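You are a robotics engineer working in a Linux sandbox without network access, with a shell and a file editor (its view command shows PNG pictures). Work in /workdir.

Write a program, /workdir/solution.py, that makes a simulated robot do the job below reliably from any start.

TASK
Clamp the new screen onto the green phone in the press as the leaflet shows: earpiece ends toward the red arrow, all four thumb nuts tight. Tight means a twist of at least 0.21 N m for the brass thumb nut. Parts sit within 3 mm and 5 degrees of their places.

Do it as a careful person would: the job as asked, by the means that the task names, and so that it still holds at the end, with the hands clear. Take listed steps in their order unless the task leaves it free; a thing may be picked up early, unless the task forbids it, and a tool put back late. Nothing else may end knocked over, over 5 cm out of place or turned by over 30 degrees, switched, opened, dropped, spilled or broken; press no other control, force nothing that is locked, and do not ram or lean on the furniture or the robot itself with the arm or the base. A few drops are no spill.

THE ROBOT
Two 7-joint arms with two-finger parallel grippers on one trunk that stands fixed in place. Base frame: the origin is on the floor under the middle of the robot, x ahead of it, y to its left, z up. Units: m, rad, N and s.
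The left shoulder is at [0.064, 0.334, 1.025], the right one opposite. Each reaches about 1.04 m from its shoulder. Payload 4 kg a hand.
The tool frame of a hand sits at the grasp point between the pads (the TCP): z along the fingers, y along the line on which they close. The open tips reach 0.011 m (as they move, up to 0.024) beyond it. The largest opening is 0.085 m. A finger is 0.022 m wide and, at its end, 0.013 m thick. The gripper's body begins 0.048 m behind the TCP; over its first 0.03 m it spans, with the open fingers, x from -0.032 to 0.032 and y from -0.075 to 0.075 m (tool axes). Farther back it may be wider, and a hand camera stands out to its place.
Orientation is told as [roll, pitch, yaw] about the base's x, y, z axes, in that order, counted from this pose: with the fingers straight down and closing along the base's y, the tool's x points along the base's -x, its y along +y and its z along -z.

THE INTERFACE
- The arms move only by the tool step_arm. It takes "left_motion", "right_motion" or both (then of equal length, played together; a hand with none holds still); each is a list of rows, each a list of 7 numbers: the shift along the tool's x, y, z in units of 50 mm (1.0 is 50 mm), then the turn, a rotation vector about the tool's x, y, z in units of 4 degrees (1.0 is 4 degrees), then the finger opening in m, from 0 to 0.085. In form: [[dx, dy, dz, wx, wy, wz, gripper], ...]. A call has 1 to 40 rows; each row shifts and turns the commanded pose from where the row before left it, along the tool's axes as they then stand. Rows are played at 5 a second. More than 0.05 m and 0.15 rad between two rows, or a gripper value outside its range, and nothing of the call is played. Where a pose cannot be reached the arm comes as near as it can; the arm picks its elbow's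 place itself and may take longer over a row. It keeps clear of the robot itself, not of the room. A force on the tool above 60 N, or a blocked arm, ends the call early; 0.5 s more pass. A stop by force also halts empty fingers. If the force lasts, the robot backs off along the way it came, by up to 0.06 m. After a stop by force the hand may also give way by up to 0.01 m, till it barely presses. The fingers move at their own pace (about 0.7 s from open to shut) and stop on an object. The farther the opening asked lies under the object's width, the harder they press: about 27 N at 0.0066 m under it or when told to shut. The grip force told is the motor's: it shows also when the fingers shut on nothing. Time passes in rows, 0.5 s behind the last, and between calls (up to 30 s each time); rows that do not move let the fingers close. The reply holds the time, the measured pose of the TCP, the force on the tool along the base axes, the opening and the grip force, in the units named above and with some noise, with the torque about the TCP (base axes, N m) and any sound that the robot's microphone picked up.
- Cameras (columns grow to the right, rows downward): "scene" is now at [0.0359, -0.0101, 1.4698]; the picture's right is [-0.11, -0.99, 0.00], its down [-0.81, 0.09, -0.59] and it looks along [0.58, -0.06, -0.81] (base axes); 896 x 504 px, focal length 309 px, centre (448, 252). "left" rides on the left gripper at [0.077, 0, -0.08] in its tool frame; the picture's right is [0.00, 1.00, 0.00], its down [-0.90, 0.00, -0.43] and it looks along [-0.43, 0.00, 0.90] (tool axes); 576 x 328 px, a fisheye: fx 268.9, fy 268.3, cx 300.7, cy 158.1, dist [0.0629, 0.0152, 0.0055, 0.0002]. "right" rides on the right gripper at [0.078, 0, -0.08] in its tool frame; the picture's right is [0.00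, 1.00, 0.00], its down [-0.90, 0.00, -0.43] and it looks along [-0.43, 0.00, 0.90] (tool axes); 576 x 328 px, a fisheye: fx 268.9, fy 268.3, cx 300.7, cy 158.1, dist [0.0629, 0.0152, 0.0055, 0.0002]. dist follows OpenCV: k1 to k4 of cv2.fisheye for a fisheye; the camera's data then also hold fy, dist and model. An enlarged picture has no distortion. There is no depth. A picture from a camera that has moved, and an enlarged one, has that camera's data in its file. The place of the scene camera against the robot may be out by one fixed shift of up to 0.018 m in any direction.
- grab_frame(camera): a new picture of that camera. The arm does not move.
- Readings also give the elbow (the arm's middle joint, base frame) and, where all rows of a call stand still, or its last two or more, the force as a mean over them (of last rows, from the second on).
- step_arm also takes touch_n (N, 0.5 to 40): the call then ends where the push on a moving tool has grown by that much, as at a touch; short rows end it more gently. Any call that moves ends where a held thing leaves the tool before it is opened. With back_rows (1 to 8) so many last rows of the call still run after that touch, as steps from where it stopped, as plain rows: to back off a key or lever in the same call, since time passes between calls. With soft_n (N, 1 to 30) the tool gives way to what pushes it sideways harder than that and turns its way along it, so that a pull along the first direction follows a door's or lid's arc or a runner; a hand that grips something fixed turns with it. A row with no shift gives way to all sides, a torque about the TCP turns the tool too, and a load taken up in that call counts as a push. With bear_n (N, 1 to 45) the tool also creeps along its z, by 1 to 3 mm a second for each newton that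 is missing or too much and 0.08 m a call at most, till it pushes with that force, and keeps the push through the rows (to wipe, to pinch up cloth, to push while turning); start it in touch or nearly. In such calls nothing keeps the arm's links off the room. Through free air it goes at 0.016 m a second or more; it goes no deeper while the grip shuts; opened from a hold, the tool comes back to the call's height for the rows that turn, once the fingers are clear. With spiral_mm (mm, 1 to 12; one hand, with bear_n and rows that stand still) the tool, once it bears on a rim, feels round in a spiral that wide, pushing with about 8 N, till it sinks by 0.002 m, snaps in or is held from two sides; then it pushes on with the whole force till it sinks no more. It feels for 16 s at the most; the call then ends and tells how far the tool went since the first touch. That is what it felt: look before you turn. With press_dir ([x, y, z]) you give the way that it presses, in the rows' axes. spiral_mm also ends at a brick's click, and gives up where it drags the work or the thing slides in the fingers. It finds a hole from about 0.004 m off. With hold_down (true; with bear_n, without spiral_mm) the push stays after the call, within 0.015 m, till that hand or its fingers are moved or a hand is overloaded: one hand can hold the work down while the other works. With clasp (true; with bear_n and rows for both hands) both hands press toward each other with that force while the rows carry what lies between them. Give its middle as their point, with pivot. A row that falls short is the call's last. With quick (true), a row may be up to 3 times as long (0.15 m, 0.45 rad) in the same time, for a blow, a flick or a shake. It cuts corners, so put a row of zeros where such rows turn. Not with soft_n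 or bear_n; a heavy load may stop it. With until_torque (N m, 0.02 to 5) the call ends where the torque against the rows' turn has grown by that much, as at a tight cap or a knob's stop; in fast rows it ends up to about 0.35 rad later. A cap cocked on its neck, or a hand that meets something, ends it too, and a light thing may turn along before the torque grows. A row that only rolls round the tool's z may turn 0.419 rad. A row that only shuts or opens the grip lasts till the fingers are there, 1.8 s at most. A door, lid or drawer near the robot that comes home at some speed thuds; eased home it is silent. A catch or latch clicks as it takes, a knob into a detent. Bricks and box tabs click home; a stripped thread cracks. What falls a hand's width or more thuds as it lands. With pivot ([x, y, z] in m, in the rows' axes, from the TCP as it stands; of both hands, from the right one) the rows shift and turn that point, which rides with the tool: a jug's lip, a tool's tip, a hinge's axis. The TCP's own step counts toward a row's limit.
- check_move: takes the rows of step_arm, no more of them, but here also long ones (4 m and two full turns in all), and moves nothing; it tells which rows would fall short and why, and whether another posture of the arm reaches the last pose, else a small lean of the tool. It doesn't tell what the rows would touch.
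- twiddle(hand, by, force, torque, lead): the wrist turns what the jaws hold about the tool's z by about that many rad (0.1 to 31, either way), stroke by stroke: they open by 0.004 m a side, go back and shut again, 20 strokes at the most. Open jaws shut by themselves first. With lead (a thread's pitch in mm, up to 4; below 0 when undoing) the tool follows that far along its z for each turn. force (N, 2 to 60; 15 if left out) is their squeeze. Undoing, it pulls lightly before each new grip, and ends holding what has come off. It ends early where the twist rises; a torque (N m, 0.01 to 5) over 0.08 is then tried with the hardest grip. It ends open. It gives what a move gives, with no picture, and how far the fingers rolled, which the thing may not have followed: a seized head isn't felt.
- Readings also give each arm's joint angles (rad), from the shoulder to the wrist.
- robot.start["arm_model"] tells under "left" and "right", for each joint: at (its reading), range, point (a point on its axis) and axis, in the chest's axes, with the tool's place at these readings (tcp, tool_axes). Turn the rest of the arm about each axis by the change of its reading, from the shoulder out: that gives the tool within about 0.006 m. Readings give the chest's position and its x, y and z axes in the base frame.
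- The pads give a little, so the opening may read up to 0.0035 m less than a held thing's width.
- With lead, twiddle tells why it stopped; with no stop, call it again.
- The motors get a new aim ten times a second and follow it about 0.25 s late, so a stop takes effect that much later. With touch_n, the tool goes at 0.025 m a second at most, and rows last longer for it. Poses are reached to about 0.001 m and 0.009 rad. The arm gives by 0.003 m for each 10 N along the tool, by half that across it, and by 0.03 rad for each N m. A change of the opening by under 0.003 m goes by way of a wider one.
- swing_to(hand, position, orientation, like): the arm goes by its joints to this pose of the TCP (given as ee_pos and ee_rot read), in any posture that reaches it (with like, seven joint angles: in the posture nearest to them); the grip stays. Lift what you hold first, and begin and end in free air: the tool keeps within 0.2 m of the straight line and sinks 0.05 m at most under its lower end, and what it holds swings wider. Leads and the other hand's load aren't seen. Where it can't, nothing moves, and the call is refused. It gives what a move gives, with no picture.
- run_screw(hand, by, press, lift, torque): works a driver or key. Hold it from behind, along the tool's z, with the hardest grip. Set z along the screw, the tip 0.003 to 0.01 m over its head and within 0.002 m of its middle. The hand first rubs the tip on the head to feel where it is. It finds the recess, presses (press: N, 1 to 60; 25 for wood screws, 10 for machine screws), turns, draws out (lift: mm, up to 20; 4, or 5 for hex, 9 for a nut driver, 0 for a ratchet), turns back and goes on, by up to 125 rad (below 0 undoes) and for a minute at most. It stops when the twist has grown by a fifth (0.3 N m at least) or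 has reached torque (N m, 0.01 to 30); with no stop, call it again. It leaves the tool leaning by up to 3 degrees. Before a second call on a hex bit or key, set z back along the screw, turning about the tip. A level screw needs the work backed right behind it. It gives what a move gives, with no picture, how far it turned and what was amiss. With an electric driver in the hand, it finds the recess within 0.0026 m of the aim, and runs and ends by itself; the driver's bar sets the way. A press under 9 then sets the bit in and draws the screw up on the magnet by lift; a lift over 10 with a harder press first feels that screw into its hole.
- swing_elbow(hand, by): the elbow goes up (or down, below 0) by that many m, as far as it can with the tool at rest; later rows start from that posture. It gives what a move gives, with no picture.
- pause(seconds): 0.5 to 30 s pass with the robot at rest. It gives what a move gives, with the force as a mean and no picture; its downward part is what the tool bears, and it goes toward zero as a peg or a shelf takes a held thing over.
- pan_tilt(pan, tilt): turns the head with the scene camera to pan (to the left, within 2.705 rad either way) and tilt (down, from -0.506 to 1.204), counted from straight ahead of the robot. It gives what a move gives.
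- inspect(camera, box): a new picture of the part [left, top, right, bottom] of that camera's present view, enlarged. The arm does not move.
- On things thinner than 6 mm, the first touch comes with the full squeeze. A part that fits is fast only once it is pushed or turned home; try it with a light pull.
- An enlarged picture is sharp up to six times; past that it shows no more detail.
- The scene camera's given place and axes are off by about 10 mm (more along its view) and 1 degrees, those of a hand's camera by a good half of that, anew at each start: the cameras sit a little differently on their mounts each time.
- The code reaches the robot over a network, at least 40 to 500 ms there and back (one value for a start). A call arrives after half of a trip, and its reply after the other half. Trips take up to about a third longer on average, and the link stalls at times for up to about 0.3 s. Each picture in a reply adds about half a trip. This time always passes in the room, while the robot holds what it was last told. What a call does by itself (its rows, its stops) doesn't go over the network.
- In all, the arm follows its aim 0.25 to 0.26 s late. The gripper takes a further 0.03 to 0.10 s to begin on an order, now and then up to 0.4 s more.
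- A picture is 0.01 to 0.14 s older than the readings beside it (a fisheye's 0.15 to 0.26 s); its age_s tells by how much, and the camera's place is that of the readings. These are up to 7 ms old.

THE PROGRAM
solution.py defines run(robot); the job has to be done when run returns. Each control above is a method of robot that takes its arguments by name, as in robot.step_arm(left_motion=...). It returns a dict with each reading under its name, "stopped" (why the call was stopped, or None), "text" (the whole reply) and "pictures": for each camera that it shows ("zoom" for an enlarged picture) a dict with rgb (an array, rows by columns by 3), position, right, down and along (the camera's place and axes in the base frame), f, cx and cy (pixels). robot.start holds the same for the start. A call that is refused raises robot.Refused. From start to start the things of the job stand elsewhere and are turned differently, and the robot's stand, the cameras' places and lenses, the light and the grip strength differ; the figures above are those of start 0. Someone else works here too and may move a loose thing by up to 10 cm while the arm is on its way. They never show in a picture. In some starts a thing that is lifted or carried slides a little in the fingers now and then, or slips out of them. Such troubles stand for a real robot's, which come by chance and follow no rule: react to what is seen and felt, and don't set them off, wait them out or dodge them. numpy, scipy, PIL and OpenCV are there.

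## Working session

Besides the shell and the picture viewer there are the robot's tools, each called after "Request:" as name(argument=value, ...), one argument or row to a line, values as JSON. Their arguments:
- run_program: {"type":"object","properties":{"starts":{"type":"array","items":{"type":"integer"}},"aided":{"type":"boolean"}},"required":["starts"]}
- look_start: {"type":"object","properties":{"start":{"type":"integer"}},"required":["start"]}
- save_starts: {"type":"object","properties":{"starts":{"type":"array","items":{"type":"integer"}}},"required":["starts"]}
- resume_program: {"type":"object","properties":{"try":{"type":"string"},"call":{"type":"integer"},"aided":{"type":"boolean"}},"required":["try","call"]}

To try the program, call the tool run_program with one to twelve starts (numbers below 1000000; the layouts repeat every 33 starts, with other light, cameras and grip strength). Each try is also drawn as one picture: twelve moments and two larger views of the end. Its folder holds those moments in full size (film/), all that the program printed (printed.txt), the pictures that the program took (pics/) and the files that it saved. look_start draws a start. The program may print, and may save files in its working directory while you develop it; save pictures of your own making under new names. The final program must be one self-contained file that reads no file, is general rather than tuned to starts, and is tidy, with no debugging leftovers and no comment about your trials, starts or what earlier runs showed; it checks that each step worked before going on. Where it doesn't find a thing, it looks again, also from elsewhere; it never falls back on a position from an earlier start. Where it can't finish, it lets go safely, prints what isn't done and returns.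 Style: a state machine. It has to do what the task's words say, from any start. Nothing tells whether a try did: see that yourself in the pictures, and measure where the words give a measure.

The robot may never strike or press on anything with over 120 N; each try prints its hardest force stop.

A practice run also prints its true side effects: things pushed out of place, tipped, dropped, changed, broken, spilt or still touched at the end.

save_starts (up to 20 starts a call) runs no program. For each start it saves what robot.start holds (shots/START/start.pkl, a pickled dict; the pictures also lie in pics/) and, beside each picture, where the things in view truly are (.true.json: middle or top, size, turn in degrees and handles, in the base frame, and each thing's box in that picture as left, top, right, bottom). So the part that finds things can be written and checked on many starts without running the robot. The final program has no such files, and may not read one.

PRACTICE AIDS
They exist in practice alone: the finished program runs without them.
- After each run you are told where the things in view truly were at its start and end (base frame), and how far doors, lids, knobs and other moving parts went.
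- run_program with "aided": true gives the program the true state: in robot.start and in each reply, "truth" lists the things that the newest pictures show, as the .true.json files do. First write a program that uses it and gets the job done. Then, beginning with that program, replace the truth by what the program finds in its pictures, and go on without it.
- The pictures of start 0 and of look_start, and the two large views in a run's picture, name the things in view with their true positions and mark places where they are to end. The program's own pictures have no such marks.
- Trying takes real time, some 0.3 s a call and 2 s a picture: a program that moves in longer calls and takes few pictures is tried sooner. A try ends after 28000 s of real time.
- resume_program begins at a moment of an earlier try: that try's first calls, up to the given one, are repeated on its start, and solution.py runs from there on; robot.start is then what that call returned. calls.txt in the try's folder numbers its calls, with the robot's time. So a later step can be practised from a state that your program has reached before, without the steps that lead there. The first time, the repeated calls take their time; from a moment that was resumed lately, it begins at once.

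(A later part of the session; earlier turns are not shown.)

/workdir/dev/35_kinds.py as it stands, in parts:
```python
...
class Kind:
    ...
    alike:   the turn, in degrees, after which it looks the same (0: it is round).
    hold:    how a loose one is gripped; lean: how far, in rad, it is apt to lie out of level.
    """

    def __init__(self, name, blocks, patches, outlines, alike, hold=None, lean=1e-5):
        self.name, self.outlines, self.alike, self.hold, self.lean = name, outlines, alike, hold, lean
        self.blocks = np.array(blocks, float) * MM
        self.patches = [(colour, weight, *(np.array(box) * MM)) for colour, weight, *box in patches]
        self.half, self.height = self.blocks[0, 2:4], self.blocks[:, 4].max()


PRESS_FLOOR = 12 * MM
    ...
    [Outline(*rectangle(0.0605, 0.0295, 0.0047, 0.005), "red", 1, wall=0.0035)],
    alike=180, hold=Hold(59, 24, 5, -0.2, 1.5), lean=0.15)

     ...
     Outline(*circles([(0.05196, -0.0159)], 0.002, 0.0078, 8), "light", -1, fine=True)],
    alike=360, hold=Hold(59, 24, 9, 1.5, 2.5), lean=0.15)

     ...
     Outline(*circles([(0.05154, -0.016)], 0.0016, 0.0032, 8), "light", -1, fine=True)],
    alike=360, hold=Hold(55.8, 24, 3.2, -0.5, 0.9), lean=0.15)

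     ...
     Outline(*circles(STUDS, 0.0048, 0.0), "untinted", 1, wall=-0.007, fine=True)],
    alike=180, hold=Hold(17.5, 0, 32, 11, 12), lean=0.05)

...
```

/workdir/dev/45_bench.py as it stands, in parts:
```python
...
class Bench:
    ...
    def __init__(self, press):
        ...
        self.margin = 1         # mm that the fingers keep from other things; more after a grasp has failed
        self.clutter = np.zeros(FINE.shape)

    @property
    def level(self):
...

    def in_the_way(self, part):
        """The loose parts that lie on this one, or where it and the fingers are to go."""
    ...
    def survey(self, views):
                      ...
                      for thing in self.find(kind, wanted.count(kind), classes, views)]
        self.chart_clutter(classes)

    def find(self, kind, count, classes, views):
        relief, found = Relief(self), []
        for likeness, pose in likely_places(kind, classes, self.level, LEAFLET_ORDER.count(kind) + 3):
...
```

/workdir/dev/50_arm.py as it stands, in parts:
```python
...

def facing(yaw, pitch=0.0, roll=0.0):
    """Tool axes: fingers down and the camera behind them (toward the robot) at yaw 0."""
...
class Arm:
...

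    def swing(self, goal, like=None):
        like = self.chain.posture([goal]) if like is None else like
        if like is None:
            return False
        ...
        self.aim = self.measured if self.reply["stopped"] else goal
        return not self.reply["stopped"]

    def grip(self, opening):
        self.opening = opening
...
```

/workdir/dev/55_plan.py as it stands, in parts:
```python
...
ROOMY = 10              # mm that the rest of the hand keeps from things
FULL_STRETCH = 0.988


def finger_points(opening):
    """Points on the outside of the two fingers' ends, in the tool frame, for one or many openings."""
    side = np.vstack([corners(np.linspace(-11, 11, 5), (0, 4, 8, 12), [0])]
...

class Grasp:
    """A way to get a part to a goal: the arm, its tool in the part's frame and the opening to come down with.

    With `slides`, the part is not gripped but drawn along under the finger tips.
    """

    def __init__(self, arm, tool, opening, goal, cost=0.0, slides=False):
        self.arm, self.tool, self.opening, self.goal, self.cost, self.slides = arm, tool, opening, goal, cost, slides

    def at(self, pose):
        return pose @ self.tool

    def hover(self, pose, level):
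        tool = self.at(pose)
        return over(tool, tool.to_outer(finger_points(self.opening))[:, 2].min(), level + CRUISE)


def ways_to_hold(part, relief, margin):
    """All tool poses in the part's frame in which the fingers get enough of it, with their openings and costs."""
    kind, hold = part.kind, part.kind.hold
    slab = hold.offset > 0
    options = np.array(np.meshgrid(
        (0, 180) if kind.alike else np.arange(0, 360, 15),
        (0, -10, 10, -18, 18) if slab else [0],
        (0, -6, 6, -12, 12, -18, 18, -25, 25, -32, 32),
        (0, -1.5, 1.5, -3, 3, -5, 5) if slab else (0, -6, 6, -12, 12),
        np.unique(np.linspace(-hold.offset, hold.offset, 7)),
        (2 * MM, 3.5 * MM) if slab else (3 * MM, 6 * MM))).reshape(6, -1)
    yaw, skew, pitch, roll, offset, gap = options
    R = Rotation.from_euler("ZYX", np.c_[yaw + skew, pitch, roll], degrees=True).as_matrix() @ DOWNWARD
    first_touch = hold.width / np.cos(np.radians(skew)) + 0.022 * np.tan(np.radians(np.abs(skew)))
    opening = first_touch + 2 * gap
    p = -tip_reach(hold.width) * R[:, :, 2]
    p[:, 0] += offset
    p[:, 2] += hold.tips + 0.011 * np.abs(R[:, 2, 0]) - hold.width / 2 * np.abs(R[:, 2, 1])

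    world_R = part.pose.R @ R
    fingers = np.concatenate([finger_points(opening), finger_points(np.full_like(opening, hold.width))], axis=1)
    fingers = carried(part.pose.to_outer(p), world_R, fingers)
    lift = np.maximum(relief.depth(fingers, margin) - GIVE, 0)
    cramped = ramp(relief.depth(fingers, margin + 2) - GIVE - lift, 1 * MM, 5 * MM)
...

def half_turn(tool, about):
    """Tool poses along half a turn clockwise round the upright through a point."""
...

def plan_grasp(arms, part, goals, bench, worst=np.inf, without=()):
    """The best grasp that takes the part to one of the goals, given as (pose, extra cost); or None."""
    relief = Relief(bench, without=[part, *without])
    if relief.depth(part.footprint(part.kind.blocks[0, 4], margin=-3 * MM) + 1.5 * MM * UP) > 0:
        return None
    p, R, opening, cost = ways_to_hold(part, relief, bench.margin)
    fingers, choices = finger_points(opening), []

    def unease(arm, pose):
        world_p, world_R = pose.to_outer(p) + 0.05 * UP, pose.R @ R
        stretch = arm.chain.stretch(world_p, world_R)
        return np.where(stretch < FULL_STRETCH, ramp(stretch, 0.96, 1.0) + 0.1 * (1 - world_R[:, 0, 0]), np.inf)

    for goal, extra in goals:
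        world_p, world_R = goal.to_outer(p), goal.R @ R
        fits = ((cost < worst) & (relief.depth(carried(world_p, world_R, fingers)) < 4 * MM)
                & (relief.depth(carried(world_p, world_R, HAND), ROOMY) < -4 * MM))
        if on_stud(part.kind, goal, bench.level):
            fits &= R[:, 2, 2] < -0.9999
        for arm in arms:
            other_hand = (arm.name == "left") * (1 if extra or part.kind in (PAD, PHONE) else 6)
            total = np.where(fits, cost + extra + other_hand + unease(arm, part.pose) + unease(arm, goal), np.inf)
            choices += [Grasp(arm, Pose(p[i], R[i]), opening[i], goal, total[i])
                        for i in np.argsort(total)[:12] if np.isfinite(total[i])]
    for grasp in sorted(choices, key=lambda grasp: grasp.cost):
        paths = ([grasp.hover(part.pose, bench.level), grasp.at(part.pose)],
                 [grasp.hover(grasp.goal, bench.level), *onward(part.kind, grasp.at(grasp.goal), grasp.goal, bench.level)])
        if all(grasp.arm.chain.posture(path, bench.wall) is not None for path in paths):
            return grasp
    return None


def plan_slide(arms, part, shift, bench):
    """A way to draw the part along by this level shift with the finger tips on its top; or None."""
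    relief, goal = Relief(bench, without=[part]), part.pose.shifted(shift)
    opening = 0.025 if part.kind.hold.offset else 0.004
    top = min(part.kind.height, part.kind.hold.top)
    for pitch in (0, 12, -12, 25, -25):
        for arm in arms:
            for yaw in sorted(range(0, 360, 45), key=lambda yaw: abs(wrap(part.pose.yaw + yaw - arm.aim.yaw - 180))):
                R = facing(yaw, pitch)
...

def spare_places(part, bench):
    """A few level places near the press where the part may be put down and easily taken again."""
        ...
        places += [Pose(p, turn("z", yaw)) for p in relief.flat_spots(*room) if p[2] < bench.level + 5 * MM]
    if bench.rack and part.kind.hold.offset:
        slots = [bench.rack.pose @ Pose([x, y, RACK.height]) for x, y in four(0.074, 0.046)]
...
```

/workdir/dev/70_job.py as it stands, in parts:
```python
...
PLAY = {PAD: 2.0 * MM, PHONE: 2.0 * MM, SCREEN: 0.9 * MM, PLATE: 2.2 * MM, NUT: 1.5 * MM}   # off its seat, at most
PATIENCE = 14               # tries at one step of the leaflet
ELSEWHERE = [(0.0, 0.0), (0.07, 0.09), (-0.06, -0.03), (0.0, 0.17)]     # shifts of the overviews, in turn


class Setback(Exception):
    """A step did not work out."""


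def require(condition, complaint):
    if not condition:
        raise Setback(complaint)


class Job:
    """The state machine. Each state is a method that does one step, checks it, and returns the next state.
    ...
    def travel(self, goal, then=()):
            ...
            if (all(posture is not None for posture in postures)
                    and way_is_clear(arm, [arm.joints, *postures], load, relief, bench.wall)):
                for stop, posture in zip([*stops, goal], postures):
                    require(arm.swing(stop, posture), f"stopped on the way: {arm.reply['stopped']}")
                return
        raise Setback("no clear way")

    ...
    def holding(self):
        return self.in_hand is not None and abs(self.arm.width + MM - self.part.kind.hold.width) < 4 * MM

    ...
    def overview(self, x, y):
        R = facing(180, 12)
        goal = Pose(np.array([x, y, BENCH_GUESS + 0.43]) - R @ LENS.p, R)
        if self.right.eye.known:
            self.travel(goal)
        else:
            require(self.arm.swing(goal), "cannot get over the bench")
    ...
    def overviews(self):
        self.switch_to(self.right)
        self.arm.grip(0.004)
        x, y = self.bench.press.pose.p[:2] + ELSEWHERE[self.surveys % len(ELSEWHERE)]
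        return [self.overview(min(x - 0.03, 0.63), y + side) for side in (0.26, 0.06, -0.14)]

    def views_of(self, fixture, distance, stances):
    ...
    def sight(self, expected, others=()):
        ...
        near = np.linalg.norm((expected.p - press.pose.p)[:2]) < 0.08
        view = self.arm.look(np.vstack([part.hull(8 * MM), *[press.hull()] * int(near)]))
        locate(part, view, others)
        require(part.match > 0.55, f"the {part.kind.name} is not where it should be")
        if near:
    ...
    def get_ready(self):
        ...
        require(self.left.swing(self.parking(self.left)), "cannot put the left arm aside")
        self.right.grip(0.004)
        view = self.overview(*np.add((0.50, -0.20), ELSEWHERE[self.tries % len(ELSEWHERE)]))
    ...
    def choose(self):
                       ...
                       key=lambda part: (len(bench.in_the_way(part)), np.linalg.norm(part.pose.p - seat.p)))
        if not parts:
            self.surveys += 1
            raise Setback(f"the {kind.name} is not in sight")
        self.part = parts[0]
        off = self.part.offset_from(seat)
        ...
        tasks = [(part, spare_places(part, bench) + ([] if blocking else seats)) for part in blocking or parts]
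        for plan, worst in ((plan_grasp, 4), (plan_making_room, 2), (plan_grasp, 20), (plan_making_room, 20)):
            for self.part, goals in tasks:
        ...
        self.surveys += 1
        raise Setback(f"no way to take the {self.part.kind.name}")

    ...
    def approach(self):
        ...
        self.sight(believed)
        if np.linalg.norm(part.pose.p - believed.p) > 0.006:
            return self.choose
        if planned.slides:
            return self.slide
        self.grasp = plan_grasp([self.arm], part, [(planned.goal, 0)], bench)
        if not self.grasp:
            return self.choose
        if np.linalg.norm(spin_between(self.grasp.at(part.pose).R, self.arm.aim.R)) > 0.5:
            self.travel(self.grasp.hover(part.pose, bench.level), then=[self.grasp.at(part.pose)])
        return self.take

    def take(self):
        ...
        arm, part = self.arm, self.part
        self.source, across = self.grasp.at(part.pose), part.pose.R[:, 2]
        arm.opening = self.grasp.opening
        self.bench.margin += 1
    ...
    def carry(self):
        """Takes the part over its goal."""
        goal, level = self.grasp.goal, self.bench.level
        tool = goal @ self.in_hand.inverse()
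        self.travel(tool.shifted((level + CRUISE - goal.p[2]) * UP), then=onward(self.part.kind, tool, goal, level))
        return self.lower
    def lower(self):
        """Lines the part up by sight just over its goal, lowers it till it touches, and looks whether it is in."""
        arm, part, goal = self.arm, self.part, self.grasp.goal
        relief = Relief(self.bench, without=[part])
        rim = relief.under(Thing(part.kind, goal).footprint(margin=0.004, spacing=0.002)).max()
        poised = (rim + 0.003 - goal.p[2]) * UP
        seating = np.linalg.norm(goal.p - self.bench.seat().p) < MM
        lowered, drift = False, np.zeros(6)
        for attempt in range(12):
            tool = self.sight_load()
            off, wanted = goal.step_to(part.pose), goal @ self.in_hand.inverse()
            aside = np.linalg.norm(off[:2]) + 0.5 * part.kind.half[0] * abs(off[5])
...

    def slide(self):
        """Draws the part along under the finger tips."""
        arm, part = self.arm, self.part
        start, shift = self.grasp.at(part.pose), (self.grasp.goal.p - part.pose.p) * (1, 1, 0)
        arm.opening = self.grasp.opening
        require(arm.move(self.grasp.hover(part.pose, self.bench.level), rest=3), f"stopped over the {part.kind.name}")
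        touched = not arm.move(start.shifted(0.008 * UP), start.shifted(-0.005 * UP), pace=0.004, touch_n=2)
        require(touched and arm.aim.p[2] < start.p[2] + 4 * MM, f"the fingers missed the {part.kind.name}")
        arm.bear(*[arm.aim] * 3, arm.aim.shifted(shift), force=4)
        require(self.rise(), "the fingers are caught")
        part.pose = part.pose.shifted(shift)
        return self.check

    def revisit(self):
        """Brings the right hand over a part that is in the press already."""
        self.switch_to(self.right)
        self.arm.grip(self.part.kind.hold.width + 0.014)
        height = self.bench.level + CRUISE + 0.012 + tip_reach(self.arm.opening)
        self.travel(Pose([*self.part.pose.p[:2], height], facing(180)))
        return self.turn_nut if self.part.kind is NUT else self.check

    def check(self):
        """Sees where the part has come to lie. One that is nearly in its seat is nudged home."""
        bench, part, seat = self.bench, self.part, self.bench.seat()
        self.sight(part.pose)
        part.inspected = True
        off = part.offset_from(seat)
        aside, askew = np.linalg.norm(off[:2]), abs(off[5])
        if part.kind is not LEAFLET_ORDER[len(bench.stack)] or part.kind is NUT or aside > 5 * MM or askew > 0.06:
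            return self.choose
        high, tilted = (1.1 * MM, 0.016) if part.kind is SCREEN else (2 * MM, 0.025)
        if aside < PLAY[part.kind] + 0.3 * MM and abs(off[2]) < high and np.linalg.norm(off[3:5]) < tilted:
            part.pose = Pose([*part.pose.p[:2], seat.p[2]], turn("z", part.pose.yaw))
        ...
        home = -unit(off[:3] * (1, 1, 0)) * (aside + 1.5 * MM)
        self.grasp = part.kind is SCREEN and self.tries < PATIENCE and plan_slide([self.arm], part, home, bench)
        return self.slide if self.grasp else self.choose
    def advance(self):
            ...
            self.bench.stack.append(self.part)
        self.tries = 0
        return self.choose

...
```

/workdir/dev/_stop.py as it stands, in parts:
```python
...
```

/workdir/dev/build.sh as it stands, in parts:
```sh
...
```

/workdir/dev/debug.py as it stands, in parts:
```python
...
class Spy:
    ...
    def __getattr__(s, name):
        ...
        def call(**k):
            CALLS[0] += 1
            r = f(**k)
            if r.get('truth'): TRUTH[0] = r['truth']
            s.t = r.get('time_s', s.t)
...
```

```bash
cd /workdir/dev; python3 - <<'E'
from ed import sub
s=open('55_plan.py').read()
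def cut(s,a,b): i=s.index(a); j=s.index(b,i); return s[:i],s[j:]
a,b=cut(s,'class Grasp:','def half_turn')
s=a+'''class Grasp:
    """A way to get a part to a goal: the arm, its tool in the part's frame and the opening to come down with.

    The part is carried and let go in the pose `release`; or it is only pushed, or drawn under the finger tips.
    """

    def __init__(self, manner, arm, tool, opening, goal, release=None, cost=0.0):
        self.manner, self.arm, self.tool, self.opening = manner, arm, tool, opening
        self.goal, self.release, self.cost = goal, release, cost

    def at(self, pose):
        return pose @ self.tool

    def hover(self, pose, level):
        tool = self.at(pose)
        return over(tool, tool.to_outer(finger_points(self.opening))[:, 2].min(), level + CRUISE)


def square_to(closing, upward):
    """The way out from between fingers that close along these lines, as near to `upward` as may be."""
    return unit(upward - closing * (closing @ upward)[..., None])


def ways_to_hold(part, relief, margin):
    """All tool poses in the part's frame in which the fingers get enough of it, with their openings and costs.

    A slab that lies canted may be taken with the hand more upright than itself, so that a finger reaches its low edge.
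    """
    kind, hold = part.kind, part.kind.hold
    cant = np.degrees(np.arctan2(part.pose.R[2, 1], part.pose.R[2, 2]))
    options = np.array(np.meshgrid(
        (0, 180) if kind.alike else np.arange(0, 360, 15),
        (0, -10, 10, -18, 18) if kind.slab else [0],
        (0, -6, 6, -12, 12, -18, 18, -25, 25, -32, 32),
        np.unique(np.round([-3, 3, *np.linspace(0, -cant, 5)])) if kind.slab else (0, -6, 6, -12, 12),
        np.unique(np.linspace(-hold.offset, hold.offset, 7)),
        (2 * MM, 3.5 * MM) if kind.slab else (3 * MM, 6 * MM))).reshape(6, -1)
    yaw, skew, pitch, roll, offset, gap = options
    angles = np.c_[yaw + skew, np.where(yaw == 180, -roll, roll), pitch]
    R = Rotation.from_euler("ZXY", angles, degrees=True).as_matrix() @ DOWNWARD
    first_touch = hold.width / np.cos(np.radians(skew)) + 0.022 * np.tan(np.radians(np.abs(skew)))
    opening, out = first_touch + 2 * gap, square_to(R[:, :, 1], UP)
    middle = (hold.top + hold.tips) / 2
    sunk = middle - hold.tips - 0.011 * np.abs(R[:, 2, 0]) + hold.width / 2 * np.abs(R[:, 2, 1])
    p = np.c_[offset, 0 * offset, middle + 0 * offset] - out * (sunk / out[:, 2])[:, None]
    p -= tip_reach(hold.width) * R[:, :, 2]

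    world_R = part.pose.R @ R
    fingers = np.concatenate([finger_points(opening), finger_points(np.full_like(opening, hold.width))], axis=1)
    fingers = carried(part.pose.to_outer(p), world_R, fingers)
    held_up = np.maximum(relief.depth(fingers, margin), 0)
    cramped = ramp(relief.depth(fingers, margin + 2) - held_up, 1 * MM, 5 * MM)
    p += out * np.maximum(held_up - GIVE, 0)[:, None]
    bite = hold.top - hold.tips - held_up - tip_reach(hold.width) + tip_reach(first_touch)
    free = relief.depth(carried(part.pose.to_outer(p), world_R, HAND), ROOMY) < -4 * MM

    fussy = 4 if kind is SCREEN else 1
    cost = (16 * ramp(bite, hold.top - max(hold.tips, 0), 0) ** 2 + 0.5 * fussy * (pitch / 15) ** 2
            + 0.1 * np.abs(roll) + fussy * (skew / 8) ** 2 + 0.5 * (offset / 0.02) ** 2
            + 0.5 * (gap == gap.min()) + 1.5 * cramped)
    good = free & (bite >= hold.least)
    return p[good], R[good], opening[good], cost[good]


'''+b
a,b=cut(s,'def plan_grasp','def spare_places')
s=a+'''def plan_grasp(arms, part, goals, bench, worst=np.inf, without=()):
    """The best grasp that takes the part to one of the goals, given as (pose, extra cost); or None."""
    relief = Relief(bench, without=[part, *without])
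    if relief.depth(part.footprint(part.kind.blocks[0, 4], margin=-3 * MM) + 1.5 * MM * UP) > 0:
        return None
    p, R, opening, cost = ways_to_hold(part, relief, bench.margin)
    fingers, choices = finger_points(opening), []
    cant = np.arctan(R[:, 2, 1] / R[:, 1, 1]) if part.kind.slab else np.zeros(len(p))

    def unease(arm, world_p, world_R):
        stretch = arm.chain.stretch(world_p + 0.05 * UP, world_R)
        return np.where(stretch < FULL_STRETCH, ramp(stretch, 0.96, 1.0) + 0.1 * (1 - world_R[:, 0, 0]), np.inf)

    for goal, extra in goals:
        tipped = cant * (not bench.is_seat(goal))      # it is set down on its low edge, with the fingers level
        release_R = goal.R @ spin(np.outer(-tipped, (1, 0, 0)))
        release_p = goal.p + np.outer(part.kind.half[1] * np.abs(np.sin(tipped)), UP)
        world_p, world_R = carried(release_p, release_R, p[:, None])[:, 0], release_R @ R
        fits = ((cost < worst) & (np.abs(cant - tipped) < 0.06)
                & (relief.depth(carried(world_p, world_R, fingers)) < 4 * MM)
                & (relief.depth(carried(world_p, world_R, HAND), ROOMY) < -4 * MM))
        if on_stud(part.kind, goal, bench.level):
            fits &= R[:, 2, 2] < -0.9999
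        for arm in arms:
            other_hand = (arm.name == "left") * (1 if extra or part.kind in (PAD, PHONE) else 6)
            total = np.where(fits, cost + extra + other_hand + unease(arm, world_p, world_R)
                             + unease(arm, part.pose.to_outer(p), part.pose.R @ R), np.inf)
            choices += [Grasp("carry", arm, Pose(p[i], R[i]), opening[i], goal, Pose(release_p[i], release_R[i]), total[i])
                        for i in np.argsort(total)[:12] if np.isfinite(total[i])]
    for grasp in sorted(choices, key=lambda grasp: grasp.cost):
        paths = ([grasp.hover(part.pose, bench.level), grasp.at(part.pose)],
                 [grasp.hover(grasp.release, bench.level), *onward(part.kind, grasp.at(grasp.release), grasp.goal, bench.level)])
        if all(grasp.arm.chain.posture(path, bench.wall) is not None for path in paths):
            return grasp
    return None


def pushes(part, shift, relief):
    """Tool poses with shut fingers just behind the part, from which they can push it along."""
    ahead, top = unit(shift), part.kind.blocks[0, 4]
    rear = ((part.footprint() - part.pose.p) @ ahead).min() - RUN_UP
    heading = np.degrees(np.arctan2(ahead[1], ahead[0]))
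    for pitch in LEANS:
        for aside in np.array([0, -8, 8, -16, 16]) * MM:
            for yaw in (0, 180, 90, 270):
                R = facing(heading + yaw, pitch)
                tips = finger_points(SHUT) @ R.T
                front = (tips[tips[:, 2] < tips[:, 2].min() + 0.015] @ ahead).max()
                p = part.pose.p + (rear - front) * ahead + aside * np.cross(UP, ahead)
                swept = tips + p + np.linspace(0, shift + RUN_UP * ahead, 25)[:, None]
                p = p + max(relief.depth(swept).max(), part.pose.p[2] - (tips + p)[:, 2].min() - 0.01) * UP
                met = part.pose.to_inner(tips + p + (RUN_UP + 3 * MM) * ahead)
                if np.any(np.all(np.abs(met[:, :2]) < part.kind.half, axis=1) & (met[:, 2] < top - 2 * MM)):
                    yield Pose(p, R)


def drags(part):
    """Tool poses with the finger tips on the middle of the part's top."""
    top = min(part.kind.height, part.kind.hold.top)
    for pitch in LEANS:
        for yaw in (0, 180, 90, 270, 45, 135, 225, 315):
            R = facing(yaw, pitch)
            yield part.pose @ Pose((top + 0.011 * abs(R[2, 0])) * UP - tip_reach(SHUT) * R[:, 2], R)


def plan_slide(manner, arms, part, shift, bench, tried=()):
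    """A way to push or draw the part along by this level shift that does not begin at a place tried; or None."""
    relief, goal = Relief(bench, without=[part]), part.pose.shifted(shift)
    for arm in arms:
        for tool in pushes(part, shift, relief) if manner == "push" else drags(part):
            slide = Grasp(manner, arm, part.pose.inverse() @ tool, SHUT, goal)
            path = [slide.hover(part.pose, bench.level), tool, slide.at(goal)]
            tips = tool.to_outer(tip_reach(SHUT) * UP)
            if (all(np.linalg.norm(tips - place) > 0.012 for place in tried)
                    and all(relief.depth(pose.to_outer(HAND), ROOMY) < -4 * MM
                            and relief.depth(pose.to_outer(finger_points(SHUT))) < GIVE for pose in path)
                    and arm.chain.posture(path, bench.wall) is not None):
                return slide
    return None


def plan_making_room(arms, part, goals, bench, worst):
    """The shortest slide after which the part can be gripped (with no `worst`: any slide at all); or None."""
    relief = Relief(bench, without=[part])
    underside = part.footprint(margin=-2 * MM, spacing=0.003)
    for distance in (0.015, 0.03, 0.055, 0.08):
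        for angle in range(0, 360, 45):
            shift = distance * turn("z", part.pose.yaw + angle)[:, 0]
            swept = np.vstack([underside + share * shift for share in np.linspace(0, 1, 9)])
            moved = Thing(part.kind, part.pose.shifted(shift))
            if (relief.depth(swept) < max(relief.depth(underside), 0) + 1.5 * MM
                    and relief.under(moved.footprint()).min() > bench.level - MM
                    and (not worst or plan_grasp(arms, moved, goals, bench, worst, without=[part]))):
                for manner in ("push", "drag"):
                    slide = plan_slide(manner, arms, part, shift, bench, bench.tried)
                    if slide:
                        return slide
    return None


'''+b
open('55_plan.py','w').write(s)
sub('55_plan.py','''FULL_STRETCH = 0.988
''','''FULL_STRETCH = 0.988
SHUT = 0.004            # the opening for looking, feeling and sliding
RUN_UP = 3 * MM         # pushing fingers come down this far behind a part
LEANS = (0, 12, -12, 25, -25)
''')
sub('55_plan.py','if bench.rack and part.kind.hold.offset:','if bench.rack and part.kind.slab:')
sub('35_kinds.py','''self.blocks[:, 4].max()
''','''self.blocks[:, 4].max()
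        self.slab = bool(hold and hold.offset)
''')
sub('35_kinds.py','Hold(59, 24, 5, -0.2, 1.5)','Hold(59, 24, 4.7, -0.2, 2.6)')
sub('35_kinds.py','Hold(59, 24, 9, 1.5, 2.5)','Hold(59, 24, 9, 1.5, 3.5)')
sub('35_kinds.py','Hold(55.8, 24, 3.2, -0.5, 0.9)','Hold(55.8, 24, 3.2, -0.5, 1.9)')
sub('35_kinds.py','''is apt to lie out of level.
''','''is apt to lie out of level.
    sure:    the share of its outline that must be seen for a close look to count.
''')
sub('35_kinds.py','''hold=None, lean=1e-5):
        self.name, self.outlines, self.alike, self.hold, self.lean = name, outlines, alike, hold, lean
''','''hold=None, lean=1e-5, sure=0.65):
        self.name, self.outlines, self.alike = name, outlines, alike
        self.hold, self.lean, self.sure = hold, lean, sure
''')
sub('35_kinds.py','lean=0.05)','lean=0.05, sure=0.42)')
sub('45_bench.py','''        self.clutter = np.zeros(FINE.shape)

''','''        self.tried = []         # where the finger tips have been set to slide a part
        self.clutter = np.zeros(FINE.shape)

''')
sub('45_bench.py','''    def in_the_way(''','''    def is_seat(self, pose):
        return np.linalg.norm(pose.p - self.seat().p) < MM

    def settle(self, part):
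        """Sets the part right down on what is under it, which tells its height better than a picture does."""
        sunk = Relief(self, without=[part]).depth(part.footprint(margin=-1 * MM, spacing=0.002), 0)
        part.pose = part.pose.shifted(sunk * (abs(sunk) < 3 * MM) * UP)

    def in_the_way(''')
sub('45_bench.py','''        self.chart_clutter(classes)
''','''        self.chart_clutter(classes)
        for part in self.loose:
            self.settle(part)
''')
# arm
sub('70_job.py','''class Setback(Exception):
    """A step did not work out."""


def require(condition, complaint):
    if not condition:
        raise Setback(complaint)


''','')
sub('50_arm.py','''def facing(''','''class Setback(Exception):
    """A step did not work out."""


def require(condition, complaint):
    if not condition:
        raise Setback(complaint)


def facing(''')
sub('50_arm.py','''    def swing(self, goal, like=None):
''','''    def swing(self, goal, like=None):
        """Goes to the goal by the joints. Tells whether the arm can."""
''')
sub('50_arm.py','''        return not self.reply["stopped"]

''','''        require(not self.reply["stopped"], self.reply["stopped"])
        return True

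''')
sub('70_job.py','''                    and way_is_clear(arm, [arm.joints, *postures], load, relief, bench.wall)):
                for stop, posture in zip([*stops, goal], postures):
                    require(arm.swing(stop, posture), f"stopped on the way: {arm.reply['stopped']}")
                return
''','''                    and way_is_clear(arm, [arm.joints, *postures], load, relief, bench.wall)
                    and all(map(arm.swing, [*stops, goal], postures))):
                return
''')
sub('70_job.py','''abs(self.arm.width + MM - self.part.kind.hold.width) < 4 * MM''','''abs(self.arm.width - self.part.kind.hold.width) < 6 * MM''')
sub('70_job.py','''        goal = Pose(np.array([x, y, BENCH_GUESS + 0.43]) - R @ LENS.p, R)
''','''        goal = Pose(np.array([x, y, BENCH_GUESS + 0.43]) - R @ LENS.p, R)
        while self.arm.chain.stretch(goal.p, R) > 0.98:
            goal = goal.shifted(0.01 * unit((self.arm.chain.shoulder - goal.p) * (1, 1, 0)))
''')
sub('70_job.py','''        x, y = self.bench.press.pose.p[:2] + ELSEWHERE[self.surveys % len(ELSEWHERE)]
''','''        x, y = self.bench.press.pose.p[:2] + ELSEWHERE[self.surveys % len(ELSEWHERE)]
        self.surveys += 1
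''')
sub('70_job.py','ELSEWHERE = [(0.0, 0.0), (0.07, 0.09), (-0.06, -0.03), (0.0, 0.17)] ','ELSEWHERE = [(0.0, 0.0), (0.05, 0.07), (-0.04, -0.03), (0.0, 0.14)] ')
sub('70_job.py','''        if not parts:
            self.surveys += 1
            raise Setback(f"the {kind.name} is not in sight")
''','''        require(parts, f"the {kind.name} is not in sight")
''')
sub('70_job.py','''(plan_making_room, 20)):''','''(plan_making_room, 20),
                            (plan_making_room, None)):''')
sub('70_job.py','''        self.surveys += 1
        raise Setback(f"no way''','''        raise Setback(f"no way''')
sub('70_job.py','''        self.tries = 0
        return self.choose''','''        self.tries, self.surveys, self.bench.tried = 0, 0, []
        return self.choose''')
sub('70_job.py','''        view = self.arm.look(np.vstack([part.hull(8 * MM), *[press.hull()] * int(near)]))
        locate(part, view, others)
        require(part.match > 0.55,''','''        hulls = [Thing(part.kind, pose).hull(8 * MM) for pose in (expected, *others)]
        view = self.arm.look(np.vstack(hulls + [press.hull()] * int(near)))
        locate(part, view, others)
        require(part.match > part.kind.sure,''')
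sub('70_job.py','''        if np.linalg.norm(part.pose.p - believed.p) > 0.006:
            return self.choose
        if planned.slides:
            return self.slide
        self.grasp = plan_grasp([self.arm], part, [(planned.goal, 0)], bench)
        if not self.grasp:
            return self.choose
''','''        bench.settle(part)
        if np.linalg.norm(part.pose.p - believed.p) > 0.006:
            return self.choose
        if planned.manner == "carry":
            self.grasp = plan_grasp([self.arm], part, [(planned.goal, 0)], bench)
        else:
            self.grasp = plan_slide(planned.manner, [self.arm], part, planned.goal.p - believed.p, bench, bench.tried)
        if not self.grasp:
            return self.choose
''')
sub('70_job.py','''        return self.take
''','''        return self.take if planned.manner == "carry" else self.slide
''')
sub('70_job.py','''        self.source, across = self.grasp.at(part.pose), part.pose.R[:, 2]
''','''        self.source = self.grasp.at(part.pose)
        across = square_to(self.source.R[:, 1], part.pose.R[:, 2])
''')
sub('70_job.py','''        goal, level = self.grasp.goal, self.bench.level
        tool = goal @ self.in_hand.inverse()
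''','''        goal, level = self.grasp.goal, self.bench.level
        tool = self.grasp.release @ self.in_hand.inverse()
''')
sub('70_job.py','''        seating = np.linalg.norm(goal.p - self.bench.seat().p) < MM
''','''        seating = self.bench.is_seat(goal)
''')
sub('70_job.py','''arm, part, goal = self.arm, self.part, self.grasp.goal
        relief''','''arm, part, goal, release = self.arm, self.part, self.grasp.goal, self.grasp.release
        relief''')
sub('70_job.py','''off, wanted = goal.step_to(part.pose), goal @ self.in_hand.inverse()''','''off, wanted = release.step_to(part.pose), release @ self.in_hand.inverse()''')
s=open('70_job.py').read()
a,b=cut(s,'    def slide(self):','    def revisit')
s=a+'''    def slide(self):
        """Pushes the part along from behind, or draws it along under the finger tips."""
        arm, part = self.arm, self.part
        start, shift = self.grasp.at(part.pose), self.grasp.goal.p - part.pose.p
        self.bench.tried.append(start.to_outer(tip_reach(SHUT) * UP))
        arm.opening = SHUT
        require(arm.move(self.grasp.hover(part.pose, self.bench.level), rest=3), f"stopped over the {part.kind.name}")
        if self.grasp.manner == "push":
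            arm.move(start.shifted(0.02 * UP), start, pace=0.005, touch_n=TOUCH)
            require(arm.aim.p[2] < start.p[2] + 1.5 * MM, f"the fingers met something by the {part.kind.name}")
            arm.move(arm.aim.shifted(shift + RUN_UP * unit(shift)), pace=0.004, touch_n=8)
            arm.move(arm.aim.shifted(-2 * MM * unit(shift)), touch_n=8)
        else:
            touched = not arm.move(start.shifted(0.008 * UP), start.shifted(-0.006 * UP), pace=0.004, touch_n=2)
            require(touched and arm.aim.p[2] < start.p[2] + 4 * MM, f"the fingers missed the {part.kind.name}")
            arm.bear(*[arm.aim] * 3, arm.aim.shifted(shift), force=4)
        gone = np.clip((arm.aim.p - start.p) @ shift / (shift @ shift), 0, 1)
        require(self.rise(), "the fingers are caught")
        part.pose = part.pose.shifted(gone * shift)
        return self.check

'''+b
open('70_job.py','w').write(s)
sub('70_job.py','''        self.sight(part.pose)
        part.inspected = True
        off = part.offset_from(seat)
''','''        self.sight(part.pose, [Pose(part.pose.p, turn("z", part.pose.yaw))])
        part.inspected = True
        off = part.offset_from(seat)
''')
sub('70_job.py','''aside > 5 * MM or askew > 0.06:
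            return self.choose
''','''aside > 5 * MM or askew > 0.06:
            bench.settle(part)
            return self.choose
''')
sub('70_job.py','plan_slide([self.arm], part, home, bench)','plan_slide("drag", [self.arm], part, home, bench)')
sub('70_job.py','self.arm.grip(0.004)\n        x, y','self.arm.grip(SHUT)\n        x, y')
sub('70_job.py','self.arm.grip(0.004)\n        balance','self.arm.grip(SHUT)\n        balance')
sub('70_job.py','self.right.grip(0.004)','self.right.grip(SHUT)')
sub('70_job.py','PATIENCE = 14 ','PATIENCE = 24 ')
sub('debug.py',"""    y, p, r = Rotation.from_matrix(g.tool.R @ DOWNWARD).as_euler('ZYX', degrees=True)""","""    y, r, p = Rotation.from_matrix(g.tool.R @ DOWNWARD).as_euler('ZXY', degrees=True)""")
sub('debug.py',"'SLIDE ' * g.slides + '%s c%.1f y%.0f p%.0f r%.1f x%.0f z%.1f o%.0f goal %s' % (g.arm.name[0], g.cost, y, p, r, tip[0], tip[2],","g.manner + ' %s c%.1f y%.0f p%.0f r%.1f x%.0f,%.0f z%.1f o%.0f goal %s' % (g.arm.name[0], g.cost, y, p, r, tip[0], tip[1], tip[2],")
sub('debug.py',"""            r = f(**k)
""","""            try: r = f(**k)
            except s.Refused as e:
                CALLS[0] -= 1; note('REFUSED', name, e); raise
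""")
sub('debug.py',"j.grasp.goal.step_to(j.part.pose) * DEG","j.grasp.release.step_to(j.part.pose) * DEG")
E
cat > t_choose.py <<'E'
from off import *
import time
runs=sys.argv[1:]
for run in runs:
    snaps=pickle.load(open('/workdir/runs/'+run+'/snaps.pkl','rb'))
    for n in range(9):
        cs=[k for k,s in snaps.items() if len(s['stack'])==n]
        if not cs: continue
        j=job_at(run,min(cs)); t=time.time()
        for p in j.bench.loose: j.bench.settle(p)
        try: j.choose(); r=describe(j.grasp)
        except Setback as e: r=str(e)
        print(run,min(cs),j.part.kind.name,'tilt %.0f'%j.part.pose.tilt,j.part.pose.p*1e3,r,'%.1fs'%(time.time()-t),flush=True)
E
python3 t_choose.py 022_start0 022_start6 022_start11 022_start18 022_start8 022_start10
```

```text
022_start0 27 pad tilt 2 [514.89  48.21 752.47] carry r c0.0 y180 p0 r0.0 x0,0 z-0.2 o66 goal [ 579.81 -164.82  752.52] 3.3s
022_start0 46 phone tilt 9 [465.17 -73.03 750.67] carry r c0.0 y180 p0 r0.0 x0,0 z1.5 o66 goal [ 579.81 -164.82  757.52] 3.7s
022_start0 63 screen tilt 14 [ 695.84 -161.88  747.15] push r c0.0 y90 p-14 r0.0 x-77,1 z-3.2 o4 goal [ 695.86 -241.88  747.15] 8.3s
022_start0 105 pad tilt 16 [700.34  95.94 748.71] carry r c6.9 y180 p18 r-12.0 x-16,1 z-2.6 o66 goal [510.67 -30.76 751.42] 2.0s
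022_start0 166 plate tilt 0 [ 604.58 -386.42  740.68] carry r c0.0 y-0 p0 r0.0 x0,0 z11.2 o30 goal [ 579.81 -164.82  772.72] 1.4s
022_start6 27 pad tilt 1 [ 567.65 -189.19  752.33] carry r c0.4 y-0 p0 r0.0 x-16,0 z-0.2 o66 goal [ 579.72 -215.21  751.78] 2.6s
022_start6 44 phone tilt 0 [ 492.61 -381.19  740.09] carry r c0.0 y180 p0 r0.0 x0,0 z1.5 o66 goal [ 579.72 -215.21  756.78] 2.6s
022_start6 61 screen tilt 10 [ 732.3  -123.    745.69] carry r c5.5 y180 p6 r-10.0 x16,1 z-4.2 o63 goal [510.59 -81.24 750.86] 2.4s
022_start11 27 pad tilt 5 [453.96  10.56 748.29] carry r c0.1 y-0 p0 r0.0 x0,0 z-0.2 o66 goal [ 530.23 -164.85  752.09] 3.3s
022_start11 44 phone tilt 1 [578.81 164.45 740.67] carry r c0.3 y-0 p6 r0.0 x0,0 z2.6 o66 goal [ 530.23 -164.85  757.09] 2.7s
022_start11 64 screen tilt 19 [564.71 -58.17 749.84] push r c0.0 y-0 p0 r-18.9 x-73,1 z1.5 o4 goal [619.71 -57.82 749.84] 13.8s
022_start18 27 pad tilt 0 [ 559.75 -107.01  742.9 ] carry r c0.4 y180 p0 r0.0 x16,0 z-0.2 o66 goal [ 629.91 -264.93  751.37] 2.3s
022_start18 44 phone tilt 0 [ 498.57 -257.8   739.49] drag r c0.0 y-0 p0 r0.0 x0,-0 z9.3 o4 goal [ 487.45 -247.74  739.49] 3.3s
022_start18 73 screen tilt 14 [ 747.27 -198.05  749.22] carry r c5.4 y-0 p0 r-13.0 x16,-2 z-6.8 o63 goal [ 560.67 -130.93  750.49] 2.3s
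022_start18 122 pad tilt 5 [790.61 -33.67 742.5 ] push r c0.0 y90 p17 r-0.8 x-79,-5 z1.9 o4 goal [790.93 -18.68 742.5 ] 21.1s
022_start18 223 plate tilt 0 [ 747.72 -478.12  739.56] carry r c0.3 y180 p0 r0.0 x0,0 z11.2 o30 goal [ 629.91 -264.93  771.57] 1.2s
022_start8 27 pad tilt 12 [483.78 102.33 747.41] carry r c0.8 y180 p6 r-3.0 x-8,0 z-0.6 o66 goal [ 579.9  -164.92  752.22] 2.7s
022_start8 44 phone tilt 7 [714.15 -97.83 747.48] carry r c0.2 y180 p6 r0.0 x-8,0 z2.6 o66 goal [ 579.9  -164.92  757.22] 2.3s
022_start8 63 screen tilt 13 [699.77  -6.37 751.25] carry r c1.1 y180 p-6 r0.0 x16,0 z0.6 o63 goal [ 580.41 -164.43  764.22] 2.0s
022_start8 97 pad tilt 14 [687.41 105.46 748.23] carry l c2.5 y180 p6 r3.0 x0,-0 z-0.4 o66 goal [ 579.9  -164.92  767.42] 2.2s
022_start8 142 plate tilt 0 [ 670.13 -332.65  740.57] carry r c0.0 y-0 p0 r0.0 x0,0 z11.2 o30 goal [ 579.9  -164.92  772.42] 1.3s
022_start10 27 phone tilt 1 [568.23 -58.26 752.52] carry r c3.7 y-0 p0 r0.0 x0,0 z1.5 o66 goal [511.19 -30.99 751.53] 2.7s
022_start10 61 phone tilt 0 [511.56 -30.31 751.68] carry r c0.2 y180 p0 r0.0 x0,0 z1.5 o66 goal [ 580.01 -164.89  757.43] 2.5s
022_start10 95 screen tilt 6 [ 730.46 -133.8   746.82] carry r c0.7 y180 p6 r-3.0 x0,0 z-0.8 o63 goal [ 580.12 -164.68  764.43] 2.6s
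022_start10 145 pad tilt 4 [775.94 120.27 743.53] carry l c1.3 y-0 p12 r0.0 x0,0 z2.1 o66 goal [ 580.01 -164.89  767.63] 2.5s
022_start10 174 plate tilt 0 [ 661.16 -369.13  740.64] carry r c0.0 y180 p0 r0.0 x0,0 z11.2 o30 goal [ 580.01 -164.89  772.63] 1.2s
```

```bash
cd /workdir/dev; ./build.sh debug.py _stop.py; grep -v sight_load ../runs/021_start0/log.txt | sed 's/  */ /g; s/\[ /[/g; s/ \]/]/g' | cut -c1-170 | head -40;  grep -v sight_load ../runs/022_start10/log.txt | sed 's/  */ /g; s/\[ /[/g; s/ \]/]/g' | cut -c1-170 | head -40
```

```text
1826 solution.py
[27 86s] measure_up [580.12 -164.69 739.67] yaw -0.04 mount [-2.59 1.02 -11.8 -0.65 0.33 0.38] loose papaphscplnunununu
[27 86s] choose pad r c0.0 y180 p0 r0.0 x0 z-0.2 o66 goal [580.12 -164.69 751.67]
[30 102s] approach m1.00 [515.37 47.52 751.98] tilt 1.4 | true [515. 48. 753.] tilt 0 yaw -89.0 r c0.0 y180 p0 r0.0 x0 z-0.2 o66 goal [580.12 -164.69 751.67]
[35 111s] take width 58.6 force 26
[46] check off [0.11 0.27 -0.25 0.04 0.3 0.04] m0.88 [580.24 -164.42 753.92] tilt 0.3 | true [580. -164. 754.] tilt 0 yaw -90.0
[46 125s] choose phone r c0.0 y180 p0 r0.0 x0 z1.5 o66 goal [580.12 -164.69 756.67]
[49 132s] approach m1.00 [464.27 -72.74 754.63] tilt 9.6 | true [465. -73. 755.] tilt 10 yaw -120.0 r c0.0 y180 p0 r0.0 x0 z1.5 o66 goal [580.12 -164.69 756.67]
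[54 142s] take width 58.8 force 23
 STOP swing_to stopped (right hand): the held thing left the tool; the commanded pose is now the measured one
carry: stopped on the way: stopped (right hand): the held thing left the tool; the commanded pose is now the measured one
[57 146s] survey ['pad', 'phone', 'screen', 'plate', 'nut', 'nut', 'nut', 'nut']
survey: no clear way
[58 147s] survey ['pad', 'phone', 'screen', 'plate', 'nut', 'nut', 'nut', 'nut']
survey: no clear way
[59 148s] survey ['pad', 'phone', 'screen', 'plate', 'nut', 'nut', 'nut', 'nut']
survey: no clear way
[60 150s] survey ['pad', 'phone', 'screen', 'plate', 'nut', 'nut', 'nut', 'nut']
survey: no clear way
[61 151s] survey ['pad', 'phone', 'screen', 'plate', 'nut', 'nut', 'nut', 'nut']
survey: no clear way
[62 152s] survey ['pad', 'phone', 'screen', 'plate', 'nut', 'nut', 'nut', 'nut']
survey: no clear way
[63 153s] survey ['pad', 'phone', 'screen', 'plate', 'nut', 'nut', 'nut', 'nut']
survey: no clear way
[64 154s] survey ['pad', 'phone', 'screen', 'plate', 'nut', 'nut', 'nut', 'nut']
survey: no clear way
[65 155s] survey ['pad', 'phone', 'screen', 'plate', 'nut', 'nut', 'nut', 'nut']
survey: no clear way
[66 156s] survey ['pad', 'phone', 'screen', 'plate', 'nut', 'nut', 'nut', 'nut']
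survey: no clear way
[67 157s] survey ['pad', 'phone', 'screen', 'plate', 'nut', 'nut', 'nut', 'nut']
survey: no clear way
[68 158s] survey ['pad', 'phone', 'screen', 'plate', 'nut', 'nut', 'nut', 'nut']
survey: no clear way
finish: no clear way
Not done: a phone is not in place, a screen is not in place, a pad is not in place, a plate is not in place, a nut is not in place, a nut is not in place, a nut is not in
[27 97s] measure_up [580.01 -164.89 740.43] yaw -0.16 mount [5.21 -3.81 -10.41 0.11 -0.71 -0.39] loose papaphscplnunununu
[27 97s] choose phone r c3.7 y0 p0 r0.0 x0 z1.5 o66 goal [511.19 -30.99 751.53]
[30 118s] approach m1.00 [567.72 -58.23 756.34] tilt 0.8 | true [568. -58. 756.] tilt 1 yaw 17.0 r c0.1 y0 p0 r0.0 x0 z1.5 o66 goal [511.19 -30.99 751.53]
[35 129s] take width 59.1 force 38
[42] check off [-68.44 134.58 -0.77 0.26 -0.09 -179.74] m1.00 [511.55 -30.3 756.16] tilt 0.2 | true [511. -31. 755.] tilt 0 yaw 90.0
[42 145s] choose pad r c0.4 y180 p6 r0.0 x0 z2.2 o66 goal [580.01 -164.89 752.43]
[45 152s] approach m1.00 [465.27 90.22 751.63] tilt 18.5 | true [465. 90. 751.] tilt 18 yaw -90.0 r c2.5 y180 p0 r-1.5 x0 z2.3 o66 goal [580.01 -164.89 752.43]
[50 164s] take width 58.9 force 38
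[61] check off [0.09 0.22 0.77 -0.11 -0.26 -0.06] m0.94 [580.09 -164.66 755.7] tilt 0.3 | true [580. -165. 754.] tilt 0 yaw -90.0
[61 182s] choose phone r c0.2 y180 p0 r0.0 x0 z1.5 o66 goal [580.01 -164.89 757.43]
[64 195s] approach m1.00 [510.53 -30.5 755.87] tilt 0.2 | true [511. -31. 755.] tilt 0 yaw 90.0 r c0.2 y180 p0 r0.0 x0 z1.5 o66 goal [580.01 -164.89 757.43]
[69 206s] take width 58.9 force 38
 STOP swing_to stopped (right hand): the held thing left the tool; the commanded pose is now the measured one
carry: stopped on the way: stopped (right hand): the held thing left the tool; the commanded pose is now the measured one
[78 228s] survey ['phone', 'screen', 'pad', 'plate', 'nut', 'nut', 'nut', 'nut']
[78 228s] choose phone r c0.0 y180 p0 r0.0 x0 z1.5 o66 goal [580.01 -164.89 757.43]
[81 248s] approach m0.98 [581.22 -162.76 775.27] tilt 9.2 | true [581. -163. 775.] tilt 9 yaw -77.0 r c0.0 y180 p0 r0.0 x0 z1.5 o66 goal [580.01 -164.89 757.43]
[86 258s] take width 58.7 force 33
[95] check off [0.11 0.21 0.12 -0.11 -0.12 -0.31] m1.00 [580.11 -164.67 762.05] tilt 0.2 | true [580. -165. 761.] tilt 0 yaw -90.0
[95 272s] choose screen r c0.8 y180 p6 r-1.5 x-8 z-0.1 o63 goal [580.12 -164.68 764.43]
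[98 279s] approach m1.00 [730.39 -133.42 747.89] tilt 6.0 | true [730. -133. 747.] tilt 6 yaw -132.0 r c0.8 y180 p6 r-1.5 x-8 z-0.1 o63 goal [580.12 -164.68 764.43]
 STOP step_arm stopped in row 12 (right hand): the held thing left the tool; the commanded pose is now the measured one
[102 290s] take width 46.9 force 0
take: the screen did not come up
[111 303s] survey ['screen', 'pad', 'plate', 'nut', 'nut', 'nut', 'nut']
[111 303s] choose screen r c0.8 y180 p6 r-1.5 x0 z-0.1 o63 goal [580.12 -164.68 764.43]
[114 319s] approach m1.00 [720.81 -128.67 748.09] tilt 6.8 | true [721. -128. 748.] tilt 7 yaw -138.0 r c0.8 y180 p6 r-1.5 x0 z-0.1 o63 goal [580.12 -164.68 764.43]
 STOP step_arm stopped in row 14 (right hand): the held thing left the tool; the commanded pose is now the measured one
[118 330s] take width 46.3 force 0
take: the screen did not come up
[126 342s] survey ['screen', 'pad', 'plate', 'nut', 'nut', 'nut', 'nut']
[126 342s] choose screen r c0.2 y180 p0 r0.0 x-8 z-0.1 o63 goal [580.12 -164.68 764.43]
[129 356s] approach m1.00 [728.03 -116.77 742.96] tilt 1.7 | true [728. -117. 743.] tilt 2 yaw -137.0 r c0.0 y180 p0 r0.0 x0 z-0.5 o63 goal [580.12 -164.68 764.43]
[134 368s] take width 55.7 force 37
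[145] check off [0.38 0.01 -0.33 -0.03 -0.12 -0.15] m1.00 [580.5 -164.67 765.7] tilt 0.1 | true [580. -165. 765.] tilt 0 yaw -90.0
[145 385s] choose pad l c1.3 y0 p12 r0.0 x0 z2.1 o66 goal [580.01 -164.89 767.63]
[155 432s] learn_left_eye mount [-0.99 0.33 -0.82 -0.3 0.19 0.07] [0.98 0.98 0.99]
[158 444s] approach m1.00 [775.61 121.07 743.83] tilt 2.2 | true [777. 121. 744.] tilt 2 yaw -96.0 l c1.3 y0 p12 r0.0 x0 z2.1 o66 goal [580.01 -164.89 767.63]
[163 456s] take width 59.3 force 38
[174] check off [0.41 -0.28 -0.41 -0.08 0.28 -0.22] m1.00 [580.43 -165.16 769.72] tilt 0.3 | true [580. -165. 769.] tilt 0 yaw -90.0
```

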